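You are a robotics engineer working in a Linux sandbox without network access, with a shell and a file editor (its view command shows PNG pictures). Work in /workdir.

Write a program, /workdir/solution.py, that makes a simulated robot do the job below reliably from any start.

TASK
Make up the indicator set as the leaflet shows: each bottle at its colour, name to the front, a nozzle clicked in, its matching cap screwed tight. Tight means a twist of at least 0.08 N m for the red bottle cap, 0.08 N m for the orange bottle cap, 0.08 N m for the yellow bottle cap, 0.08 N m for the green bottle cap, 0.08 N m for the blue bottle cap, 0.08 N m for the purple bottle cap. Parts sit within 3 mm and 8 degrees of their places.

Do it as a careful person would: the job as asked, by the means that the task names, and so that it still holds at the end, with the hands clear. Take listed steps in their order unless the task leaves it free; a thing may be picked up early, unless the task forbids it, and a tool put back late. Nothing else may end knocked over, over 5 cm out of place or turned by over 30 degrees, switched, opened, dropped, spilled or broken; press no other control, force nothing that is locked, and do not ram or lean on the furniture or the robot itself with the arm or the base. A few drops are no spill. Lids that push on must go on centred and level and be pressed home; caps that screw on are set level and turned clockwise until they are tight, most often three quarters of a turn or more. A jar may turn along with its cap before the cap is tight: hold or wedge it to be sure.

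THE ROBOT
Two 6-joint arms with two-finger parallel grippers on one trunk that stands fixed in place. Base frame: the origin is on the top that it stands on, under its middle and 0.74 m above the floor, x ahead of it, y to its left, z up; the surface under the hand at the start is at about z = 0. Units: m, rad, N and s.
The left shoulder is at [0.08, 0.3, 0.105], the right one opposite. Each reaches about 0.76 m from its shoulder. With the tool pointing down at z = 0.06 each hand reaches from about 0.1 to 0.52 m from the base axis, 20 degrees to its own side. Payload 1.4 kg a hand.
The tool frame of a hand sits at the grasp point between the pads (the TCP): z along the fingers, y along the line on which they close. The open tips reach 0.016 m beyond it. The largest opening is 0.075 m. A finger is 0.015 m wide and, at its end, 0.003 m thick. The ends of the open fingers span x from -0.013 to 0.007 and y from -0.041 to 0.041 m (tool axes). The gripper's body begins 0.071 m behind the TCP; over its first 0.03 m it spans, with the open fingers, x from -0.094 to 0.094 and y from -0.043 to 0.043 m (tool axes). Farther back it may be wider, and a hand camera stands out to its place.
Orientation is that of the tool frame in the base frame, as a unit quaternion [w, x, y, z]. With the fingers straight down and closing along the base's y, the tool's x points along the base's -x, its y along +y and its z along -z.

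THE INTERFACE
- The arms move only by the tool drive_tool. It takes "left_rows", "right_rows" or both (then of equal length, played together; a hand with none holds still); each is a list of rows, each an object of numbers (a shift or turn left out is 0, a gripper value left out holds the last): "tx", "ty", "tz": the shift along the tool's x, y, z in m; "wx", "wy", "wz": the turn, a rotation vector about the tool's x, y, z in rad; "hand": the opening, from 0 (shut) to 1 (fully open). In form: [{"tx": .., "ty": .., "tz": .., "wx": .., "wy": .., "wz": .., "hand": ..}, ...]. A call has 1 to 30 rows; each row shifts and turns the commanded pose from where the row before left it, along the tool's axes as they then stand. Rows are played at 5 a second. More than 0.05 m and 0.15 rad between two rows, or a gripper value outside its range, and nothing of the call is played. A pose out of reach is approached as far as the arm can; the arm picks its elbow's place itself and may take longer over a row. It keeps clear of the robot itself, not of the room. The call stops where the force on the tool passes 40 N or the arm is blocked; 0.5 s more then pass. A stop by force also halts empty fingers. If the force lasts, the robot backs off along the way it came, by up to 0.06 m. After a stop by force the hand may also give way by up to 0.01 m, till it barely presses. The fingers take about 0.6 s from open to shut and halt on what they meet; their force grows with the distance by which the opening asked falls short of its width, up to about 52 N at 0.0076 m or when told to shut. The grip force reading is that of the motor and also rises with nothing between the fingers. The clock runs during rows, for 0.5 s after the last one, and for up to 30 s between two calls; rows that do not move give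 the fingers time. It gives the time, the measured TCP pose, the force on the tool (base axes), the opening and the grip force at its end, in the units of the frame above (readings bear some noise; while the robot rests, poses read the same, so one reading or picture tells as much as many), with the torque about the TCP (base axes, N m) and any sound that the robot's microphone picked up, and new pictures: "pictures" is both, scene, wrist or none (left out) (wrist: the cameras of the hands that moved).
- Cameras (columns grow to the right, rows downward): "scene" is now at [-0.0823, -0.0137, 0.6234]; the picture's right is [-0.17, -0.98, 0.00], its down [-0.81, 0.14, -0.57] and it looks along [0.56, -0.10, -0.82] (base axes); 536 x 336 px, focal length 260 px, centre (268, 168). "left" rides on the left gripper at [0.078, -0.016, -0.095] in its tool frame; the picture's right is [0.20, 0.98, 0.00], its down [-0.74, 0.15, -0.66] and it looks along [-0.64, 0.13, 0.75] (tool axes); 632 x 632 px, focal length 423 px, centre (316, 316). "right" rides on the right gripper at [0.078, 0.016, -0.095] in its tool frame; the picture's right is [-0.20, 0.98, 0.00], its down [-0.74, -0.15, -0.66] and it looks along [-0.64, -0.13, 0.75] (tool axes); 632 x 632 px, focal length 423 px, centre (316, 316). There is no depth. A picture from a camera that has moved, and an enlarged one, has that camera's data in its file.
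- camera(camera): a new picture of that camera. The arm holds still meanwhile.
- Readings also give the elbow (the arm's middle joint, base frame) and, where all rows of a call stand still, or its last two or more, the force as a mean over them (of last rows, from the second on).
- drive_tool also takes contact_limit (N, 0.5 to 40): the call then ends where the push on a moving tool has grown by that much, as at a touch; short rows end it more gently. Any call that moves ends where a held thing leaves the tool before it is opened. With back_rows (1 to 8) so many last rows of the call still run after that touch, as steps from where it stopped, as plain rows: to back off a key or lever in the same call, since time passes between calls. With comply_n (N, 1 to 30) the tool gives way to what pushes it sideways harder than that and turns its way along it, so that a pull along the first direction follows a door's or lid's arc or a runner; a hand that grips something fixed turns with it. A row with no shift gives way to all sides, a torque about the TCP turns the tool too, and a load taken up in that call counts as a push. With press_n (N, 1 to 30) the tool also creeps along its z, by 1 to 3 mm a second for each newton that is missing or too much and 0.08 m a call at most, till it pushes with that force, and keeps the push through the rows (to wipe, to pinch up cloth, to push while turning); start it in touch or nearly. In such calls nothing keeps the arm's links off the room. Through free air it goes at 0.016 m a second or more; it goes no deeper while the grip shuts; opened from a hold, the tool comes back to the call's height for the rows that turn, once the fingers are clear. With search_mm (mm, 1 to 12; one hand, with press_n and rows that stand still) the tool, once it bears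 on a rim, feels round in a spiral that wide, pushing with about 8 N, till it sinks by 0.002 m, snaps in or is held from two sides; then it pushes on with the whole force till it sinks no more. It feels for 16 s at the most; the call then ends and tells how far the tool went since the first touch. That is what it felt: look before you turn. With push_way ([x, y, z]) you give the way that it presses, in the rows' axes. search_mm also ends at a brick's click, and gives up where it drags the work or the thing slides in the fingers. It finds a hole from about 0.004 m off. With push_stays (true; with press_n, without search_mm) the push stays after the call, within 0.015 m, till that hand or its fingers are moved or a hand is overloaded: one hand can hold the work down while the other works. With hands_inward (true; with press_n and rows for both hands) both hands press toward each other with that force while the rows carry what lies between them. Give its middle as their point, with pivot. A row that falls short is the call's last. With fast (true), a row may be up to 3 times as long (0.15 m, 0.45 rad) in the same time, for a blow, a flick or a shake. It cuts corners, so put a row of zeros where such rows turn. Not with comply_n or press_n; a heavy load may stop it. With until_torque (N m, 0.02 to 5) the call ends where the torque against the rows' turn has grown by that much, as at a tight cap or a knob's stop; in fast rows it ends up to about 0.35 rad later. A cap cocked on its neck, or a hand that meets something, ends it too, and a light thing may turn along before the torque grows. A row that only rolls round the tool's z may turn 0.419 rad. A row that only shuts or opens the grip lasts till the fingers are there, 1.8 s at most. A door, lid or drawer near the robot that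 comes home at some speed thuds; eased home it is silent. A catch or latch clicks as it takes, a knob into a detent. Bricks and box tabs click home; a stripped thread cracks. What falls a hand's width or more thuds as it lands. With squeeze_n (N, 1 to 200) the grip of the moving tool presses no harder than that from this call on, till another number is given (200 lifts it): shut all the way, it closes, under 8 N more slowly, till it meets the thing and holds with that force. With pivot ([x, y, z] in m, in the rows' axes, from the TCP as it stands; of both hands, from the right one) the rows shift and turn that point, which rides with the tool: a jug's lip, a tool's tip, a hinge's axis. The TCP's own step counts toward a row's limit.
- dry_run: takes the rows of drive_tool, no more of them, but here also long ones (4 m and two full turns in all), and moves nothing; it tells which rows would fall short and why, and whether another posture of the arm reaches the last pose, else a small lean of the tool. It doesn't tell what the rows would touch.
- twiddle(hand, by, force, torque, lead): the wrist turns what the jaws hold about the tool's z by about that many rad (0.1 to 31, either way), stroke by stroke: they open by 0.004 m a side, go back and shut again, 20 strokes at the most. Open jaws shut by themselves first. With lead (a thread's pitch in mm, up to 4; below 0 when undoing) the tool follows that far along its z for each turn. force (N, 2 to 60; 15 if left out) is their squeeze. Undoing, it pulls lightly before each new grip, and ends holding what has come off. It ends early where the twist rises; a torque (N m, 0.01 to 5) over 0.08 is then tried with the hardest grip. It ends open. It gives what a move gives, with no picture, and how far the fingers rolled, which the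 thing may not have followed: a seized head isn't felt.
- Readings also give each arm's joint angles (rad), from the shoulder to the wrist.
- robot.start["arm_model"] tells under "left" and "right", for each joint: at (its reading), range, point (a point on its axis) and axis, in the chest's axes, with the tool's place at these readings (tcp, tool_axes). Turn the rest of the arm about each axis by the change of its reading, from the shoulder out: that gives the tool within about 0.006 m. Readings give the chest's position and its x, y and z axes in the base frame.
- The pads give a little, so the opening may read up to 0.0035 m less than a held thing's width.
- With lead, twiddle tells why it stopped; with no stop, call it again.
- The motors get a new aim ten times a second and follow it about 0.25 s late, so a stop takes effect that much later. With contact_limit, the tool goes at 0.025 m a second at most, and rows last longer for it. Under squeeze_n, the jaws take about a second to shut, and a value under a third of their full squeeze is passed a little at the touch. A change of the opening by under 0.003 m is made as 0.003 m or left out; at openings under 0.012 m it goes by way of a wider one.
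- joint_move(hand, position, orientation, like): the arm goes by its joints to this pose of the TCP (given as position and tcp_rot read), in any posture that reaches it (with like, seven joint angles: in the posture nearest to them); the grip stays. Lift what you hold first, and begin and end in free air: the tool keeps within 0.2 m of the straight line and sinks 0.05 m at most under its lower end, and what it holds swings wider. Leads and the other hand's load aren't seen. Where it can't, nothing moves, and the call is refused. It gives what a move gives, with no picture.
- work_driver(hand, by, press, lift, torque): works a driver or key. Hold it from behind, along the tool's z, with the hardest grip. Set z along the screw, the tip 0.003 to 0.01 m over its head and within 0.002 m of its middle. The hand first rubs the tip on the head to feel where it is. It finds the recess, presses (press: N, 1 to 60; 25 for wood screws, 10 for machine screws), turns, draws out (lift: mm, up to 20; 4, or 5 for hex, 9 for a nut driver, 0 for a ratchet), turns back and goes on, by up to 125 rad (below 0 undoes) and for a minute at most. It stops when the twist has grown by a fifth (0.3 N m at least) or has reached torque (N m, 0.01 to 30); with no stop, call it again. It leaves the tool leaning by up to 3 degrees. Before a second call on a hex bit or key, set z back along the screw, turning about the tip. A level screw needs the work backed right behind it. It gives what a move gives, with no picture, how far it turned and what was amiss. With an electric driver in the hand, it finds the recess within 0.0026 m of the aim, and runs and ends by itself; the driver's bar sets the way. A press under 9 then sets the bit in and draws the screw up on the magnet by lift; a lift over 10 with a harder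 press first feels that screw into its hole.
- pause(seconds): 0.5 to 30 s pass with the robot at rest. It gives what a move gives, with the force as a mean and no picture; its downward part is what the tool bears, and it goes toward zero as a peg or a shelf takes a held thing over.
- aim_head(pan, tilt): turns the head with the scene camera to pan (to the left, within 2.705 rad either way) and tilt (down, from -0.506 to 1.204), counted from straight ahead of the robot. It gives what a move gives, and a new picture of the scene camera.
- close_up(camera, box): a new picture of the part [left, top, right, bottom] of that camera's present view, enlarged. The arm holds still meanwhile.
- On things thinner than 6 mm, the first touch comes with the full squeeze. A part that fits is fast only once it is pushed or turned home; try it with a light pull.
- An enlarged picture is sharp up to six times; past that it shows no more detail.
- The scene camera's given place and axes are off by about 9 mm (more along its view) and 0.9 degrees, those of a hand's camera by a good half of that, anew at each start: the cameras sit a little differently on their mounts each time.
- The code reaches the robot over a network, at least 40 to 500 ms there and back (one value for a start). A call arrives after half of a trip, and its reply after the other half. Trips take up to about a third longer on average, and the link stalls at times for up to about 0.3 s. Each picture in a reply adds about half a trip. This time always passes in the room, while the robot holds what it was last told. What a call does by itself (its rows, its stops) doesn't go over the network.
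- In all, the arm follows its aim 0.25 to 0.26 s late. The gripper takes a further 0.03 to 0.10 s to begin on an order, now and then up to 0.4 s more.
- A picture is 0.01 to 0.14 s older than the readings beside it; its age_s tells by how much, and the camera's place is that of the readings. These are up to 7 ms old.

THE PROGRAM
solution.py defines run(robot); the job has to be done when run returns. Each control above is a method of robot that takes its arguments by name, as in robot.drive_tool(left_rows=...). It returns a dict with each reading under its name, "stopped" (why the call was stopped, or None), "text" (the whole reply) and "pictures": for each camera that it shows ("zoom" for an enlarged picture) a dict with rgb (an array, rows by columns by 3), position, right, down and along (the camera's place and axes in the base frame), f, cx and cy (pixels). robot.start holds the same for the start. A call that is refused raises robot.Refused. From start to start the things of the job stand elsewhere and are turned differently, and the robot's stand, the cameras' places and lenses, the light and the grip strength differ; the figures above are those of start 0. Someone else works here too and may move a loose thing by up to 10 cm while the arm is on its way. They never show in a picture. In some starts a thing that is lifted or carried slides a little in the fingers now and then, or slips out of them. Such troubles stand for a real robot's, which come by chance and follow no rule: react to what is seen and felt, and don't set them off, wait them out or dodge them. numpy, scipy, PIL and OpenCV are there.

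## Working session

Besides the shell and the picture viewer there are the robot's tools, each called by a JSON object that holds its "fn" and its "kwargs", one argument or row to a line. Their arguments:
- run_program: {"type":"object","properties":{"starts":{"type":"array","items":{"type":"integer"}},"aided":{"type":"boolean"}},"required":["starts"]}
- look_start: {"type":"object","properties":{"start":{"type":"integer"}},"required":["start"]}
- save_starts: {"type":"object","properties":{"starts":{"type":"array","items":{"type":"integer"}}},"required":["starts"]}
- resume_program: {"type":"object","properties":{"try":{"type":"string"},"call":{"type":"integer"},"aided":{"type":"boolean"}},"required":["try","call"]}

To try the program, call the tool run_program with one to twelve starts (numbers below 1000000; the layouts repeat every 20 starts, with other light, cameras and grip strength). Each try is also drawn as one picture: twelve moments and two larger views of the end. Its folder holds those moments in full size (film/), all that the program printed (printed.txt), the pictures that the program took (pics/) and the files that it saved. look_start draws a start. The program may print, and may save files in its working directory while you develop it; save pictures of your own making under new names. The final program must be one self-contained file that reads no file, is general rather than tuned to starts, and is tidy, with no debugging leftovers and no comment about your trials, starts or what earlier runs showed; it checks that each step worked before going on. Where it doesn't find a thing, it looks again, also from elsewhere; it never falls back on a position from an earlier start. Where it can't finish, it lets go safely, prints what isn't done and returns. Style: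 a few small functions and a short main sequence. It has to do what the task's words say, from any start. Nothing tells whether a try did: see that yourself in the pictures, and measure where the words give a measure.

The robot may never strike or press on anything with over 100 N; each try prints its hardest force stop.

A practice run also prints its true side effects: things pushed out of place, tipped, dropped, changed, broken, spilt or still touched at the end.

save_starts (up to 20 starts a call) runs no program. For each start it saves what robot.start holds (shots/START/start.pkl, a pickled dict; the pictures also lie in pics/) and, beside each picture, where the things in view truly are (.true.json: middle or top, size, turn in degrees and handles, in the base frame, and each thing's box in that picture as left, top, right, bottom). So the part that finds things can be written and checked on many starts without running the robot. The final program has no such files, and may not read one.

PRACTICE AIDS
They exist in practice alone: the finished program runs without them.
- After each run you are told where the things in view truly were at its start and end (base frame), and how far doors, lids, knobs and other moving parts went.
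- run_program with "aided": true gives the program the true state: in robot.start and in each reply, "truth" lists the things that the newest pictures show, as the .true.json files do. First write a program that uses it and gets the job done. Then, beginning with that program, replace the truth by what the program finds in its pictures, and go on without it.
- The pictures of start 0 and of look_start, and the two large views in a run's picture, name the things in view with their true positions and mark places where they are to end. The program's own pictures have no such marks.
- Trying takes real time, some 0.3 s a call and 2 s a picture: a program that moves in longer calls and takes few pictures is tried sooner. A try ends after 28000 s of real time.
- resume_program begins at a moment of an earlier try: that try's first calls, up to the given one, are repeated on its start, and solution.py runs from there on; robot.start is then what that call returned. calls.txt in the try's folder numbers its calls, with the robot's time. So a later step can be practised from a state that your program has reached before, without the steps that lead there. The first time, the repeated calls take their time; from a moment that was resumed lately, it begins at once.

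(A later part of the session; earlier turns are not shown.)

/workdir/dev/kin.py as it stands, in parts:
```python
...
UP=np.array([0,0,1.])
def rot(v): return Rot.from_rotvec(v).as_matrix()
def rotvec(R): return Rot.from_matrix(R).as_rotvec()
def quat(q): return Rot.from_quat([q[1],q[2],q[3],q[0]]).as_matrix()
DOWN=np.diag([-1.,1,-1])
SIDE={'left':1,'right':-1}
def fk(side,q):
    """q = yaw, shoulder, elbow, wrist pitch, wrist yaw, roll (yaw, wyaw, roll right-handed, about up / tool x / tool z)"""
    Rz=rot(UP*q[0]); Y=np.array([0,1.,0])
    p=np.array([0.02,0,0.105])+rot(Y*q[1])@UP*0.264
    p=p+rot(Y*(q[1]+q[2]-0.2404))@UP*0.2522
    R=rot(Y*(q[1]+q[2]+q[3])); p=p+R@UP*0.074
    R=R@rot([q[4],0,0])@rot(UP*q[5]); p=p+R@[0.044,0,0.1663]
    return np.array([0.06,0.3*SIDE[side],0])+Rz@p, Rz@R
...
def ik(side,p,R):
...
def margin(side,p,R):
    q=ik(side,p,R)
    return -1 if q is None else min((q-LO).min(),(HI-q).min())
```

{"fn": "run_program", "kwargs": {
  "starts": [5]
}}

```text
start 5: the program ran to its end; ended at 81 s after 77 calls; force stops 0; side effects: none; picture: runs/004_start5/film.png
truly, at the start (base frame, m): red dropper bottle middle [0.453, 0.331, 0.038], turned -72.0 degrees; orange dropper bottle middle [0.194, 0.173, 0.038], turned -63.0 degrees; yellow dropper bottle middle [0.303, 0.449, 0.038], turned -76.0 degrees; green dropper bottle middle [0.216, 0.347, 0.038], turned -49.0 degrees; blue dropper bottle middle [0.376, 0.157, 0.038], turned -85.0 degrees; purple dropper bottle middle [0.418, 0.236, 0.038], turned -66.0 degrees; red bottle cap middle [0.27, -0.391, 0.02], turned -61.0 degrees; orange bottle cap middle [0.496, -0.278, 0.013], turned -120.0 degrees; yellow bottle cap middle [0.205, -0.29, 0.02], turned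 -110.0 degrees; green bottle cap middle [0.4, -0.37, 0.02], turned -82.0 degrees; blue bottle cap middle [0.252, -0.332, 0.02], turned -69.0 degrees; dropper nozzle middle [0.41, -0.168, 0.007], turned -123.0 degrees; purple bottle cap middle [0.353, -0.251, 0.013], turned 97.0 degrees; nozzle block middle [0.417, -0.017, 0.008], turned -89.0 degrees; leaflet middle [0.584, 0.053, 0.133], turned -99.0 degrees; blue test lead middle [0.25, -0.684, 0.003]
truly, at the end (base frame, m): red dropper bottle middle [0.453, 0.331, 0.038], turned -72.0 degrees; orange dropper bottle middle [0.194, 0.173, 0.038], turned -63.0 degrees; yellow dropper bottle middle [0.303, 0.449, 0.038], turned -76.0 degrees; green dropper bottle middle [0.216, 0.347, 0.038], turned -49.0 degrees; blue dropper bottle middle [0.376, 0.157, 0.038], turned -85.0 degrees; purple dropper bottle middle [0.418, 0.236, 0.038], turned -66.0 degrees; red bottle cap middle [0.27, -0.391, 0.02], turned -61.0 degrees; orange bottle cap middle [0.496, -0.278, 0.013], turned -120.0 degrees; yellow bottle cap middle [0.205, -0.29, 0.02], turned -110.0 degrees; green bottle cap middle [0.4, -0.37, 0.02], turned -82.0 degrees; dropper nozzle middle [0.418, -0.084, 0.024], turned -89.0 degrees; blue bottle cap middle [0.252, -0.332, 0.02], turned -69.0 degrees; dropper nozzle middle [0.41, -0.168, 0.007], turned -123.0 degrees; purple bottle cap middle [0.353, -0.251, 0.013], turned 97.0 degrees; nozzle block middle [0.417, -0.017, 0.008], turned -89.0 degrees; leaflet middle [0.584, 0.053, 0.133], turned -99.0 degrees
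] [-1.0, -0.6, -0.7] [-0.01, -0.02, 0.01] None
z+2 t=55.6 [ 0.2779 -0.2129  0.1249] [0.11 1.83 0.92] [-0.5, 0.0, -0.6] [-0.01, 0.01, 0.0] None
z+2 t=56.7 [ 0.279  -0.2129  0.1276] [0.11 1.72 0.8 ] [-1.0, -0.5, 0.2] [0.01, 0.01, 0.0] None
z+2 t=57.7 [ 0.2788 -0.2132  0.1291] [0.11 1.72 0.92] [0.0, 1.0, 0.7] [-0.01, 0.0, -0.01] None
z+2 t=58.8 [ 0.2794 -0.2127  0.1316] [0.11 1.6  0.8 ] [-0.1, 0.1, -1.0] [-0.02, -0.01, -0.02] None
z+2 t=59.8 [ 0.2794 -0.2132  0.134 ] [0.11 1.6  0.8 ] [-0.7, 1.0, -0.9] [-0.05, -0.01, -0.01] None
wz t=60.8 [ 0.2792 -0.2129  0.1346] [0.23 1.6  0.57] [0.1, -1.4, -0.3] [-0.03, -0.02, -0.04] None
wz t=61.8 [ 0.2796 -0.2127  0.1348] [0.23 1.6  0.11] [-1.3, -0.8, -1.8] [0.02, -0.02, 0.01] None
wz t=62.9 [ 0.28   -0.2128  0.1348] [ 0.23  1.49 -0.46] [-0.1, 0.3, 0.5] [0.02, -0.02, 0.03] None
wz t=63.9 [ 0.28   -0.2124  0.1347] [ 0.23  1.49 -1.15] [1.6, 0.4, 1.1] [-0.01, 0.02, 0.0] None
wz t=65.0 [ 0.2798 -0.2122  0.1348] [ 0.23  1.49 -1.6 ] [1.1, -0.5, -0.3] [-0.01, 0.0, -0.01] None
-wz t=66.0 [ 0.2798 -0.2125  0.1348] [ 0.23  1.49 -1.49] [-0.4, 0.1, 0.0] [-0.01, 0.0, -0.02] None
-wz t=67.0 [ 0.2798 -0.2127  0.1348] [ 0.23  1.49 -1.15] [0.7, -0.1, -1.0] [-0.02, -0.01, 0.0] None
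-wz t=68.1 [ 0.28   -0.2127  0.135 ] [ 0.23  1.49 -0.46] [0.6, 0.4, 0.0] [0.01, 0.02, -0.01] None
-wz t=69.1 [ 0.28   -0.2132  0.1351] [ 0.23  1.49 -0.23] [0.7, 0.5, 0.3] [0.0, 0.01, -0.01] None
-wz t=70.2 [ 0.2797 -0.2126  0.135 ] [0.23 1.49 0.46] [-0.1, -0.3, -0.7] [0.0, -0.01, 0.03] None
wx t=71.2 [ 0.2796 -0.2126  0.135 ] [-0.11  1.49  0.69] [-0.3, -0.5, -0.4] [0.02, 0.01, 0.01] None
wx t=72.2 [ 0.2796 -0.2131  0.1349] [-0.46  1.37  0.92] [-1.2, -0.8, -0.4] [0.02, 0.01, -0.01] None
wx t=73.2 [ 0.2793 -0.2125  0.1347] [-1.15  1.26  0.8 ] [-0.4, -0.6, -0.2] [0.03, 0.01, 0.01] None
wx t=74.2 [ 0.2794 -0.213   0.1351] [-1.83  1.6   0.92] [1.8, 0.0, 0.5] [-0.01, -0.01, 0.03] None
wx t=75.3 [ 0.2794 -0.2135  0.1348] [-2.29  1.6   1.03] [-2.5, -0.5, -1.1] [0.03, 0.02, 0.01] None
-wx t=76.3 [ 0.2797 -0.2131  0.1348] [-2.18  1.49  1.03] [0.0, 0.4, -0.3] [-0.03, 0.0, 0.01] None
-wx t=77.4 [ 0.2799 -0.2133  0.1349] [-1.72  1.6   0.92] [-0.1, -0.5, 0.8] [-0.01, 0.0, 0.01] None
-wx t=78.4 [ 0.2798 -0.2132  0.1351] [-1.15  1.83  0.92] [0.7, 0.0, -0.3] [-0.04, 0.02, -0.02] None
-wx t=79.4 [ 0.2798 -0.2131  0.135 ] [-0.69  1.6   0.8 ] [-0.7, 0.2, -0.4] [-0.01, -0.01, -0.02] None
-wx t=80.5 [ 0.2801 -0.2132  0.135 ] [0.   1.72 0.69] [1.2, 0.6, -0.5] [0.0, -0.03, -0.05] None
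```

```bash
cd /workdir; d=$(ls -d runs/* | tail -1); ls $d; head -c 9000 $d/printed.txt
```

```text
calls.txt
film
film.png
pics
printed.txt
solution.py
test.pkl
/workdir/runs/004_start5 ['.link', 'solution.py', 'printed.txt', 'pics'] True
start t=0.0 [ 0.3966 -0.2971  0.1218] [0.23 1.49 0.92] [-0.1, 0.3, 0.2] [0.0, 0.01, 0.01] None
zero t=1.1 [ 0.3966 -0.2968  0.1218] [0.23 1.49 0.92] [0.0, -0.6, 0.3] [0.0, -0.01, 0.0] None
clock: 1.1
left_position: [0.3965, 0.297, 0.1169]
left_tcp_rot: [-0.007, 0.0, 1.0, -0.002]
left_ft_force: [-0.4, 0.6, 0.1]
left_mean force: [0.05, -0.04, -0.27]
left_ft_torque: [-0.03, 0.03, 0.02]
left_gripper_width: 0.075
left_grip_force: 0.0
left_joint angles: [0.007, 0.438, 0.0, 1.323, 1.395, 1.567, 0.007]
left_elbow: [0.192, 0.299, 0.3441]
right_position: [0.3966, -0.2968, 0.1218]
right_tcp_rot: [-0.013, -0.008, 1.0, 0.002]
right_ft_force: [0.0, -0.6, 0.3]
right_mean force: [-0.15, 0.04, -0.16]
right_ft_torque: [0.0, -0.01, 0.0]
right_gripper_width: 0.075
right_grip_force: 0.1
right_joint angles: [0.007, 0.452, 0.0, 1.286, 1.429, 1.566, -0.009]
right_elbow: [0.1949, -0.299, 0.3431]
right joints allow a turn about the tool's z of: [2.094, -2.094]
chest position: [0.0, 0.0, 0.1053]
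chest axes: [[1.0, 0.0, 0.0], [0.0, 1.0, 0.0], [0.0, 0.0, 1.0]]
head pan, tilt: [0.075, 0.925]
dict_keys(['stopped', 'text', 'clock', 'left_position', 'left_tcp_rot', 'left_ft_force', 'left_mean force', 'left_ft_torque', 'left_gripper_width', 'left_grip_force', 'left_joint angles', 'left_elbow', 'right_position', 'right_tcp_rot', 'right_ft_force', 'right_mean force', 'right_ft_torque', 'right_gripper_width', 'right_grip_force', 'right_joint angles', 'right_elbow', "right joints allow a turn about the tool's z of", 'chest position', 'chest axes', 'head pan, tilt', 'pictures'])
zero t=2.4 [ 0.3966 -0.2968  0.1218] [0.23 1.49 0.92] [0.4, -0.5, 0.3] [-0.03, -0.02, 0.02] None
right hand would fall short: row 2 (row 2: joint 4 at its end (1 is at the shoulder); short by 0.058 m and 0.0 rad; no clear posture reaches the last pose from here; it does with the tool turned by [0.0, -0.262, 0.0] rad about the base axes)
x-.12 y+.09 t=4.1 [ 0.2777 -0.2111  0.1246] [0.11 1.72 0.92] [1.3, 0.9, -0.4] [-0.02, -0.01, 0.01] None
pause t=5.9 [ 0.2768 -0.2104  0.1244] [0.11 1.83 1.15] [0.5, 0.0, 1.0] [0.0, -0.02, 0.01] None
x-1 t=7.0 [ 0.2756 -0.21    0.1248] [0.23 1.72 1.03] [-0.1, -0.1, 0.1] [-0.02, 0.02, -0.01] None
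x-1 t=8.0 [ 0.2746 -0.2097  0.1257] [0.23 1.49 1.03] [0.4, -0.7, 0.7] [-0.01, 0.0, 0.01] None
x-1 t=9.1 [ 0.2736 -0.2096  0.1254] [0.23 1.49 1.03] [0.8, -0.4, -0.7] [0.02, 0.0, 0.02] None
x-1 t=10.1 [ 0.2725 -0.2102  0.1254] [0.23 1.49 0.92] [0.6, 0.5, 0.6] [0.02, 0.03, -0.01] None
x-1 t=11.1 [ 0.2711 -0.2096  0.1254] [0.11 1.6  1.03] [1.0, 0.6, 0.5] [-0.01, -0.01, 0.02] None
x-1 t=12.2 [ 0.2696 -0.2101  0.1253] [0.11 1.6  1.03] [-0.4, -0.3, 0.7] [-0.02, -0.01, -0.01] None
x+1 t=13.2 [ 0.2697 -0.2102  0.1252] [0.11 1.6  0.92] [-0.2, -0.3, -0.2] [0.0, 0.01, -0.03] None
x+1 t=14.2 [ 0.2699 -0.2102  0.1251] [0.11 1.72 0.92] [-0.3, -0.1, -1.0] [0.01, 0.02, -0.01] None
x+1 t=15.3 [ 0.2699 -0.2102  0.1251] [0.11 1.72 0.92] [0.3, -0.3, -0.6] [-0.02, 0.02, 0.01] None
x+1 t=16.3 [ 0.2717 -0.2099  0.1256] [0.23 1.49 0.92] [-1.0, 0.0, 0.1] [-0.01, 0.03, 0.01] None
x+1 t=17.4 [ 0.273  -0.2101  0.1254] [0.23 1.49 0.8 ] [-0.5, -0.6, -0.3] [-0.02, 0.0, 0.01] None
x+1 t=18.4 [ 0.2737 -0.2095  0.1251] [0.23 1.6  0.92] [-2.1, -1.4, -1.5] [0.0, -0.02, 0.04] None
x+1 t=19.4 [ 0.2748 -0.2098  0.1249] [0.23 1.6  0.8 ] [-1.0, 0.0, 0.0] [-0.01, 0.0, -0.05] None
x+1 t=20.4 [ 0.2748 -0.2097  0.125 ] [0.23 1.6  0.8 ] [-0.1, -0.5, -0.3] [0.01, -0.04, 0.01] None
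x+1 t=21.5 [ 0.276  -0.2097  0.1248] [0.23 1.6  0.8 ] [-0.9, 0.7, 0.0] [0.01, 0.0, -0.04] None
x+1 t=22.6 [ 0.277  -0.2096  0.1247] [0.23 1.6  0.8 ] [-0.6, 0.3, -1.0] [0.03, 0.0, 0.02] None
y+1 t=23.6 [ 0.2784 -0.2088  0.1253] [0.23 1.49 0.8 ] [-2.0, -1.0, -1.4] [0.0, -0.04, 0.01] None
y+1 t=24.6 [ 0.2782 -0.2083  0.1252] [0.23 1.49 0.92] [-0.2, -0.2, -0.3] [0.0, 0.03, -0.03] None
y+1 t=25.7 [ 0.2786 -0.2077  0.1251] [0.23 1.6  1.03] [-0.8, -0.6, 0.4] [-0.01, -0.01, 0.02] None
y+1 t=26.7 [ 0.2786 -0.2071  0.125 ] [0.23 1.6  1.03] [-0.5, -0.3, 0.0] [0.03, 0.0, -0.02] None
y+1 t=27.7 [ 0.2781 -0.206   0.1249] [0.23 1.6  1.03] [-0.9, -0.1, 0.2] [0.04, 0.01, -0.01] None
y+1 t=28.7 [ 0.2777 -0.2045  0.1249] [0.23 1.6  1.03] [-0.1, -0.3, -0.7] [0.0, -0.01, 0.04] None
y-1 t=29.8 [ 0.2779 -0.2056  0.1248] [0.23 1.6  0.8 ] [-0.8, 0.2, -0.5] [0.02, 0.0, -0.03] None
y-1 t=30.8 [ 0.2779 -0.2055  0.1248] [0.23 1.6  0.8 ] [0.0, -0.3, 0.0] [0.03, 0.0, 0.0] None
y-1 t=31.9 [ 0.2781 -0.206   0.1248] [0.23 1.6  0.8 ] [-0.2, 1.0, -1.3] [-0.02, 0.02, -0.03] None
y-1 t=32.9 [ 0.2786 -0.2066  0.1249] [0.23 1.6  0.8 ] [0.5, -0.1, 0.0] [0.02, 0.01, -0.03] None
y-1 t=33.9 [ 0.2788 -0.2073  0.1249] [0.23 1.6  0.8 ] [-0.3, -0.3, 0.4] [-0.01, 0.02, 0.01] None
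y-1 t=34.9 [ 0.2789 -0.2083  0.1249] [0.23 1.49 0.8 ] [0.2, 0.7, 0.6] [-0.01, -0.02, -0.03] None
y-1 t=36.0 [ 0.2793 -0.2097  0.1251] [0.23 1.49 0.8 ] [0.1, -0.6, -0.4] [-0.03, 0.0, -0.01] None
y-1 t=37.0 [ 0.2793 -0.2096  0.1251] [0.23 1.49 0.8 ] [-0.2, 0.2, 0.0] [0.01, -0.01, -0.03] None
y-1 t=38.0 [ 0.2793 -0.2111  0.1246] [0.23 1.6  0.8 ] [1.8, 0.3, 1.1] [0.0, 0.0, -0.01] None
y-1 t=39.1 [ 0.2795 -0.2125  0.1247] [0.23 1.6  0.8 ] [0.0, -0.1, -0.6] [0.03, 0.0, -0.05] None
z-1 t=40.1 [ 0.2794 -0.2125  0.1244] [0.23 1.6  0.8 ] [1.6, -0.2, 0.8] [-0.02, -0.02, 0.02] None
z-1 t=41.1 [ 0.2794 -0.2128  0.1235] [0.23 1.6  0.8 ] [0.2, 0.5, 0.2] [-0.05, 0.01, 0.02] None
z-1 t=42.2 [ 0.2794 -0.2124  0.1227] [0.23 1.6  0.8 ] [-0.2, 0.2, 0.2] [0.01, 0.05, 0.01] None
z-1 t=43.2 [ 0.2795 -0.2123  0.1218] [0.23 1.6  0.8 ] [-0.1, -0.1, 0.0] [-0.03, 0.03, 0.0] None
z-1 t=44.2 [ 0.2789 -0.2126  0.1207] [0.23 1.6  0.92] [0.5, 1.0, 0.0] [0.02, 0.03, -0.01] None
z-1 t=45.3 [ 0.2788 -0.2129  0.1198] [0.23 1.72 0.92] [0.6, 0.4, 0.1] [0.0, -0.01, 0.04] None
z-1 t=46.3 [ 0.2794 -0.2126  0.1187] [0.23 1.49 0.92] [1.0, 0.7, -0.7] [0.02, 0.02, 0.01] None
z-1 t=47.3 [ 0.2793 -0.213   0.1175] [0.23 1.49 0.92] [-0.4, 0.9, -0.1] [0.03, 0.01, 0.01] None
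z-1 t=48.4 [ 0.2794 -0.2129  0.1173] [0.23 1.49 0.92] [0.5, 0.9, -0.2] [0.01, -0.02, 0.02] None
z-1 t=49.4 [ 0.2795 -0.2125  0.116 ] [0.23 1.49 0.92] [0.8, 0.0, -0.1] [0.01, 0.0, 0.02] None
z+2 t=50.4 [ 0.2791 -0.2127  0.1162] [0.23 1.6  0.92] [0.4, -1.0, -0.3] [0.03, 0.01, -0.01] None
z+2 t=51.5 [ 0.2784 -0.2129  0.1173] [0.23 1.72 0.92] [0.4, -0.4, -0.5] [-0.04, -0.02, -0.02] None
z+2 t=52.5 [ 0.2791 -0.2131  0.1194] [0.23 1.72 0.8 ] [0.7, 0.8, 0.4] [-0.03, 0.01, 0.03] None
z+2 t=53.6 [ 0.2789 -0.2132  0.1211] [0.23 1.72 0.8 ] [0.0, 0.1, -0.6] [-0.01, 0.02, -0.03] None
z+2 t=54.6 [ 0.2791 -0.213   0.1238] [0.23 1.72 0.8 ] [-1.0, -0.6, -0.7] [-0.01, -0.02, 0.01] None
z+2 t=55.6 [ 0.2779 -0.2129  0.1249] [0.11 1.83 0.92] [-0.5, 0.0, -0.6] [-0.01, 0.01, 0.0] None
z+2 t=56.7 [ 0.279  -0.2129  0.1276] [0.11 1.72 0.8 ] [-1.0, -0.5, 0.2] [0.01, 0.01, 0.0] None
z+2 t=57.7 [ 0.2788 -0.2132  0.1291] [0.11 1.72 0.92] [0.0, 1.0, 0.7] [-0.01, 0.0, -0.01] None
z+2 t=58.8 [ 0.2794 -0.2127  0.1316] [0.11 1.6  0.8 ] [-0.1, 0.1, -1.0] [-0.02, -0.01, -0.02] None
z+2 t=59.8 [ 0.2794 -0.2132  0.134 ] [0.11 1.6  0.8 ] [-0.7, 1.0, -0.9] [-0.05, -0.01, -0.01] None
wz t=60.8 [ 0.2792 -0.2129  0.1346] [0.23 1.6  0.57] [0.1, -1.4, -0.3] [-0.03, -0.02, -0.04] None
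wz t=61.8 [ 0.2796 -0.2127  0.1348] [0.23 1.6  0.11] [-1.3, -0.8, -1.8] [0.02, -0.02, 0.01] None
wz t=62.9 [ 0.28   -0.2128  0.1348] [ 0.23  1.49 -0.46] [-0.1, 0.3, 0.5] [0.02, -0.02, 0.03] None
wz t=63.9 [ 0.28   -0.2124  0.1347] [ 0.23  1.49 -1.15] [1.6, 0.4, 1.1] [-0.01, 0.02, 0.0] None
wz t=65.0 [ 0.2798 -0.2122  0.1348] [ 0.23  1.49 -1.6 ] [1.1, -0.5, -0.3] [-0.01, 0.0, -0.01] None
-wz t=66.0 [ 0.2798 -0.2125  0.1348] [ 0.23  1.49 -1.49] [-0.4, 0.1, 0.0] [-0.01, 0.0, -0.02] None
-wz t=67.0 [ 0.2798 -0.2127  0.1348] [ 0.23  1.49 -1.15] [0.7, -0.1, -1.0] [-0.02, -0.01, 0.0] None
-wz t=68.1 [ 0.28   -0.2127  0.135 ] [ 0.23  1.49 -0.46] [0.6, 0.4, 0.0] [0.01, 0.02, -0.01] None
-wz t=69.1 [ 0.28   -0.2132  0.1351] [ 0.23  1.49 -0.23] [0.7, 0.5, 0.3] [0.0, 0.01, -0.01] None
-wz t=70.2 [ 0.2797 -0.2126  0.135 ] [0.23 1.49 0.46] [-0.1, -0.3, -0.7] [0.0, -0.01, 0.03] None
wx t=71.2 [ 0.2796 -0.2126  0.135 ] [-0.11  1.49  0.69] [-0.3, -0.5, -0.4] [0.02, 0.01, 0.01] None
wx t=72.2 [ 0.2796 -0.2131  0.1349] [-0.46  1.37  0.92] [-1.2, -0.8, -0.4] [0.02, 0.01, -0.01] None
wx t=73.2 [ 0.2793 -0.2125  0.1347] [-1.15  1.26  0.8 ] [-0.4, -0.6, -0.2] [0.03, 0.01, 0.01] None
wx t=74.2 [ 0.2794 -0.213   0.1351] [-1.83  1.6   0.92] [1.8, 0.0, 0.5] [-0.01, -0.01, 0.03] None
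wx t=75.3 [ 0.2794 -0.2135  0.1348] [-2.29  1.6   1.03] [-2.5, -0.5, -1.1] [0.03, 0.02, 0.01] None
-wx t=76.3 [ 0.2797 -0.2131  0.1348] [-2.18  1.49  1.03] [0.0, 0.4, -0.3] [-0.03, 0.0, 0.01] None
-wx t=77.4 [ 0.2799 -0.2133  0.1349] [-1.72  1.6   0.92] [-0.1, -0.5, 0.8] [-0.01, 0.0, 0.01] None
-wx t=78.4 [ 0.2798 -0.2132  0.1351] [-1.15  1.83  0.92] [0.7, 0.0, -0.3] [-0.04, 0.02, -0.02] None
-wx t=79.4 [ 0.2798 -0.2131  0.135 ] [-
```

```bash
cd /workdir/dev && cat > mot.py <<'E'
import pickle
LOG=[]
class Rob:
    def __init__(s,robot): s.r=robot; s.last=robot.start; s.n=0
    def call(s,name,**k):
        r=getattr(s.r,name)(**k); s.n+=1
        if 'left_position' in r: s.last=r
        LOG.append(dict(n=s.n,name=name,args={a:b for a,b in k.items() if 'rows' not in a},reply=r,state={a:b for a,b in s.last.items() if a not in('pictures','text','truth')}))
        return r
    def pose(s,h): return np.array(s.last[h+'_position']),quat(s.last[h+'_tcp_rot'])
    def rows(s,h,path,hand=None):
        p,R=s.pose(h); out=[]
        for p1,R1 in path:
            d=R.T@(p1-p); w=rotvec(R.T@R1)
            row=dict(zip(['tx','ty','tz','wx','wy','wz'],map(float,[*d,*w])))
            if hand is not None: row['hand']=hand
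            out.append(row); p,R=p1,R1
        return out
    def line(s,h,p1,R1,step=0.04,hand=None,**k):
        p,R=s.pose(h); w=rotvec(R.T@R1)
        n=int(max(np.linalg.norm(p1-p)/step,np.linalg.norm(w)/0.13))+1
        return s.call('drive_tool',**{h+'_rows':s.rows(h,[(p+(p1-p)*t,R@rot(w*t)) for t in np.arange(1,n+1)/n],hand)},**k)
    def joint(s,h,p1,R1,hand=None):
        q0=ik(h,*s.pose(h)); q1=ik(h,p1,R1)
        n=int(np.abs(q1-q0).sum()/0.1)+1
        path=[fk(h,q0+(q1-q0)*t) for t in np.arange(1,n+1)/n]
        rows=s.rows(h,path,hand)
        for i in range(0,len(rows),30): r=s.call('drive_tool',**{h+'_rows':rows[i:i+30]})
        return r
    def settle(s,h,p1,R1,n=2):
        for i in range(n): s.line(h,p1,R1)
def save(): pickle.dump(LOG,open('log.pkl','wb'))
def aim(h,p,tilt,roll,side=0):
    b=np.array([0.06,0.3*SIDE[h]]); a=np.arctan2(*(p[:2]-b)[::-1])
    return rot(UP*a)@rot([0,-np.radians(tilt),0])@rot([np.radians(side),0,0])@DOWN@rot(UP*np.radians(roll))
E
cat > exp2.py <<'E'
def run(robot):
    R=Rob(robot); rng=np.random.default_rng(1)
    R.call('close_up',camera='scene',box=[215,160,305,216]);R.call('close_up',camera='scene',box=[280,160,370,216])
    for h in ['right','left']:
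        home=R.pose(h); s=SIDE[h]
        n=0
        while n<22:
            p=np.array([rng.uniform(0.2,0.33),-0.02+s*rng.uniform(-0.08,0.15),rng.uniform(0.115,0.18)])
            Rt=aim(h,p,rng.choice([0,0,10,25,40]),rng.uniform(-110,110),rng.choice([0,0,-15,15]))
            if margin(h,p,Rt)<0.03: continue
            c=p+Rt@[0.078,0,-0.095]; al=Rt@[-0.64,0,0.75]; t=c+al*(0.02-c[2])/al[2]
            if al[2]>-0.3 or abs(t[0]-0.25)>0.1 or abs(t[1]+0.02)>0.17: continue
            q0=ik(h,*R.pose(h)); q1=ik(h,p,Rt)
            if min(fk(h,q0+(q1-q0)*t)[0][2] for t in np.linspace(0,1,20))<0.11: continue
            R.joint(h,p,Rt); R.call('pause',seconds=1.0); R.call('camera',camera=h); n+=1
            if n%4==0: R.call('close_up',camera='scene',box=[200,80,380,230])
        p=home[0]+[-0.08,0,0.04]
        R.joint(h,p,aim(h,p,10,0))
    save()
E
cat kin.py mot.py exp2.py > ../solution.py
```

```text
(no output)
```

{"fn": "run_program", "kwargs": {
  "starts": [5],
  "aided": true
}}

```text
start 5: the program ran to its end; ended at 411 s after 167 calls; force stops 0; side effects: none; picture: runs/005_start5/film.png
truly, at the start (base frame, m): red dropper bottle middle [0.453, 0.331, 0.038], turned -72.0 degrees; orange dropper bottle middle [0.194, 0.173, 0.038], turned -63.0 degrees; yellow dropper bottle middle [0.303, 0.449, 0.038], turned -76.0 degrees; green dropper bottle middle [0.216, 0.347, 0.038], turned -49.0 degrees; blue dropper bottle middle [0.376, 0.157, 0.038], turned -85.0 degrees; purple dropper bottle middle [0.418, 0.236, 0.038], turned -66.0 degrees; red bottle cap middle [0.27, -0.391, 0.02], turned -61.0 degrees; orange bottle cap middle [0.496, -0.278, 0.013], turned -120.0 degrees; yellow bottle cap middle [0.205, -0.29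, 0.02], turned -110.0 degrees; green bottle cap middle [0.4, -0.37, 0.02], turned -82.0 degrees; blue bottle cap middle [0.252, -0.332, 0.02], turned -69.0 degrees; dropper nozzle middle [0.41, -0.168, 0.007], turned -123.0 degrees; purple bottle cap middle [0.353, -0.251, 0.013], turned 97.0 degrees; nozzle block middle [0.417, -0.017, 0.008], turned -89.0 degrees; leaflet middle [0.584, 0.053, 0.133], turned -99.0 degrees; blue test lead middle [0.25, -0.684, 0.003]
truly, at the end (base frame, m): red dropper bottle middle [0.453, 0.331, 0.038], turned -72.0 degrees; orange dropper bottle middle [0.194, 0.173, 0.038], turned -63.0 degrees; yellow dropper bottle middle [0.303, 0.449, 0.038], turned -76.0 degrees; green dropper bottle middle [0.216, 0.347, 0.038], turned -49.0 degrees; blue dropper bottle middle [0.376, 0.157, 0.038], turned -85.0 degrees; purple dropper bottle middle [0.418, 0.236, 0.038], turned -66.0 degrees; dropper nozzle middle [0.415, 0.096, 0.024], turned -89.0 degrees; red bottle cap middle [0.27, -0.391, 0.02], turned -61.0 degrees; dropper nozzle middle [0.416, 0.051, 0.024], turned -89.0 degrees; orange bottle cap middle [0.496, -0.278, 0.013], turned -120.0 degrees; dropper nozzle middle [0.417, 0.006, 0.024], turned -89.0 degrees; yellow bottle cap middle [0.205, -0.29, 0.02], turned -110.0 degrees; dropper nozzle middle [0.417, -0.039, 0.024], turned -89.0 degrees; green bottle cap middle [0.4, -0.37, 0.02], turned -82.0 degrees; dropper nozzle middle [0.418, -0.084, 0.024], turned -89.0 degrees; blue bottle cap middle [0.252, -0.332, 0.02], turned -69.0 degrees
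```

```bash
cd /workdir; d=$(ls -d runs/* | tail -1); ls $d/pics | grep png | tr '\n' ' '; cat > dev/mont.py <<'E'
import sys
from PIL import Image, ImageDraw
def mont(fs,cols,w,out='/tmp/a.png'):
    ims=[Image.open(f).convert('RGB') if isinstance(f,str) else Image.fromarray(f) for f in fs]
    ims=[i.resize((w,round(i.height*w/i.width)),Image.LANCZOS) for i in ims]
    rows=[ims[i:i+cols] for i in range(0,len(ims),cols)]
    W=Image.new('RGB',(cols*w,sum(max(i.height for i in r) for r in rows))); y=0;k=0
    for r in rows:
        for j,i in enumerate(r):
            W.paste(i,(j*w,y)); f=fs[k]; k+=1
            ImageDraw.Draw(W).text((j*w+3,y+2),f.split('/')[-1][:-4] if isinstance(f,str) else str(k-1),fill=(255,255,0))
        y+=max(i.height for i in r)
    W.save(out)
if __name__=='__main__': mont(sys.argv[3:],int(sys.argv[1]),int(sys.argv[2]))
E
python3 dev/mont.py 4 350 $(ls $d/pics/*right.png | sed -n 2,9p) $(ls $d/pics/*zoom.png | sed -n 1,8p)
```

```text
000_left.png 000_right.png 000_scene.png 001_zoom.png 002_zoom.png 008_right.png 013_right.png 018_right.png 024_right.png 025_zoom.png 030_right.png 036_right.png 040_right.png 044_right.png 045_zoom.png 049_right.png 053_right.png 057_right.png 061_right.png 062_zoom.png 066_right.png 071_right.png 076_right.png 083_right.png 084_zoom.png 089_right.png 094_right.png 099_right.png 102_right.png 103_zoom.png 108_right.png 113_right.png 119_left.png 122_left.png 126_left.png 129_left.png 130_zoom.png 134_left.png 137_left.png 140_left.png 144_left.png 145_zoom.png 148_left.png 153_left.png 156_left.png 160_left.png 161_zoom.png 164_left.png 168_left.png 172_left.png 175_left.png 176_zoom.png 180_left.png 183_left.png 186_left.png 191_left.png 192_zoom.png 195_left.png 199_left.png 
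```

View /tmp/a.png

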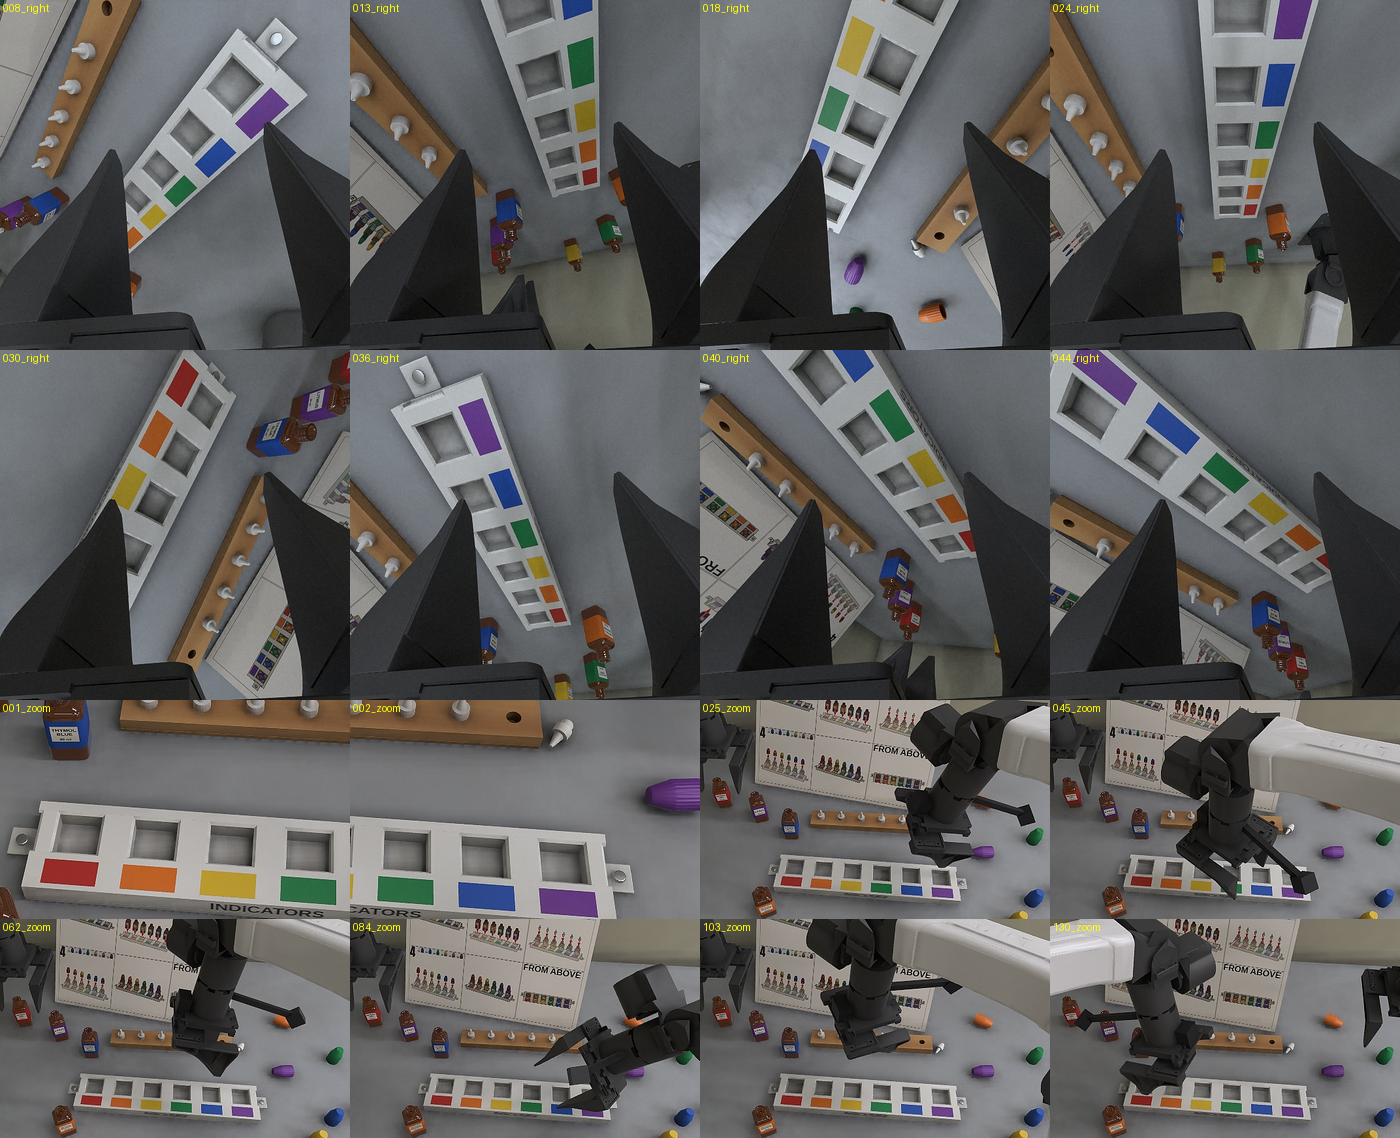

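```bash
cd /workdir/dev && cat > vis0.py <<'E'
import numpy as np, cv2, pickle, json
from kin import *
np.set_printoptions(precision=4,suppress=True,linewidth=200)
class V:
    def __init__(s,P):
        s.rgb=P['rgb']; s.p=np.array(P['position'],float); M=np.array([P['right'],P['down'],P['along']],float).T
        u,_,vt=np.linalg.svd(M); s.R=u@vt; s.f=P['f']; s.c=np.array([P['cx'],P['cy']])-0.5
    def proj(s,X):
        D=(np.asarray(X)-s.p)@s.R; return D[...,:2]/D[...,2:]*s.f+s.c
    def on(s,uv,z):
        uv=np.asarray(uv,float); d=np.concatenate([(uv-s.c)/s.f,np.ones(uv.shape[:-1]+(1,))],-1)@s.R.T
        return s.p+d*(z-s.p[2])/d[...,2:]
    def top(s,x0,x1,y0,y1,z,res):
        X,Y=np.meshgrid(np.arange(x1,x0,-res),np.arange(y1,y0,-res),indexing='ij')
        uv=s.proj(np.stack([X,Y,X*0+z],-1)).astype('f4')
        return cv2.remap(s.rgb,uv[...,0],uv[...,1],cv2.INTER_CUBIC)
E
python3 -c "
from vis0 import *
L=pickle.load(open('../runs/005_start5/log.pkl','rb'))
a=V(L[0]['reply']['pictures']['zoom']).top(0.20,0.32,-0.03,0.19,0.02,0.0002)
b=V(L[1]['reply']['pictures']['zoom']).top(0.20,0.32,-0.23,-0.01,0.02,0.0002)
from PIL import Image
c=np.array(Image.open('../runs/005_start5/pics/036_right.png').crop((50,0,350,330)).resize((1100,1210),Image.LANCZOS))[100:900]
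Image.fromarray(np.vstack([a[:,:1100],c])).save('/tmp/a.png')
print(L[5]['name'],L[5]['reply'].keys())
"
```

```text
camera dict_keys(['stopped', 'text', 'taken', 'truth', 'pictures'])
```

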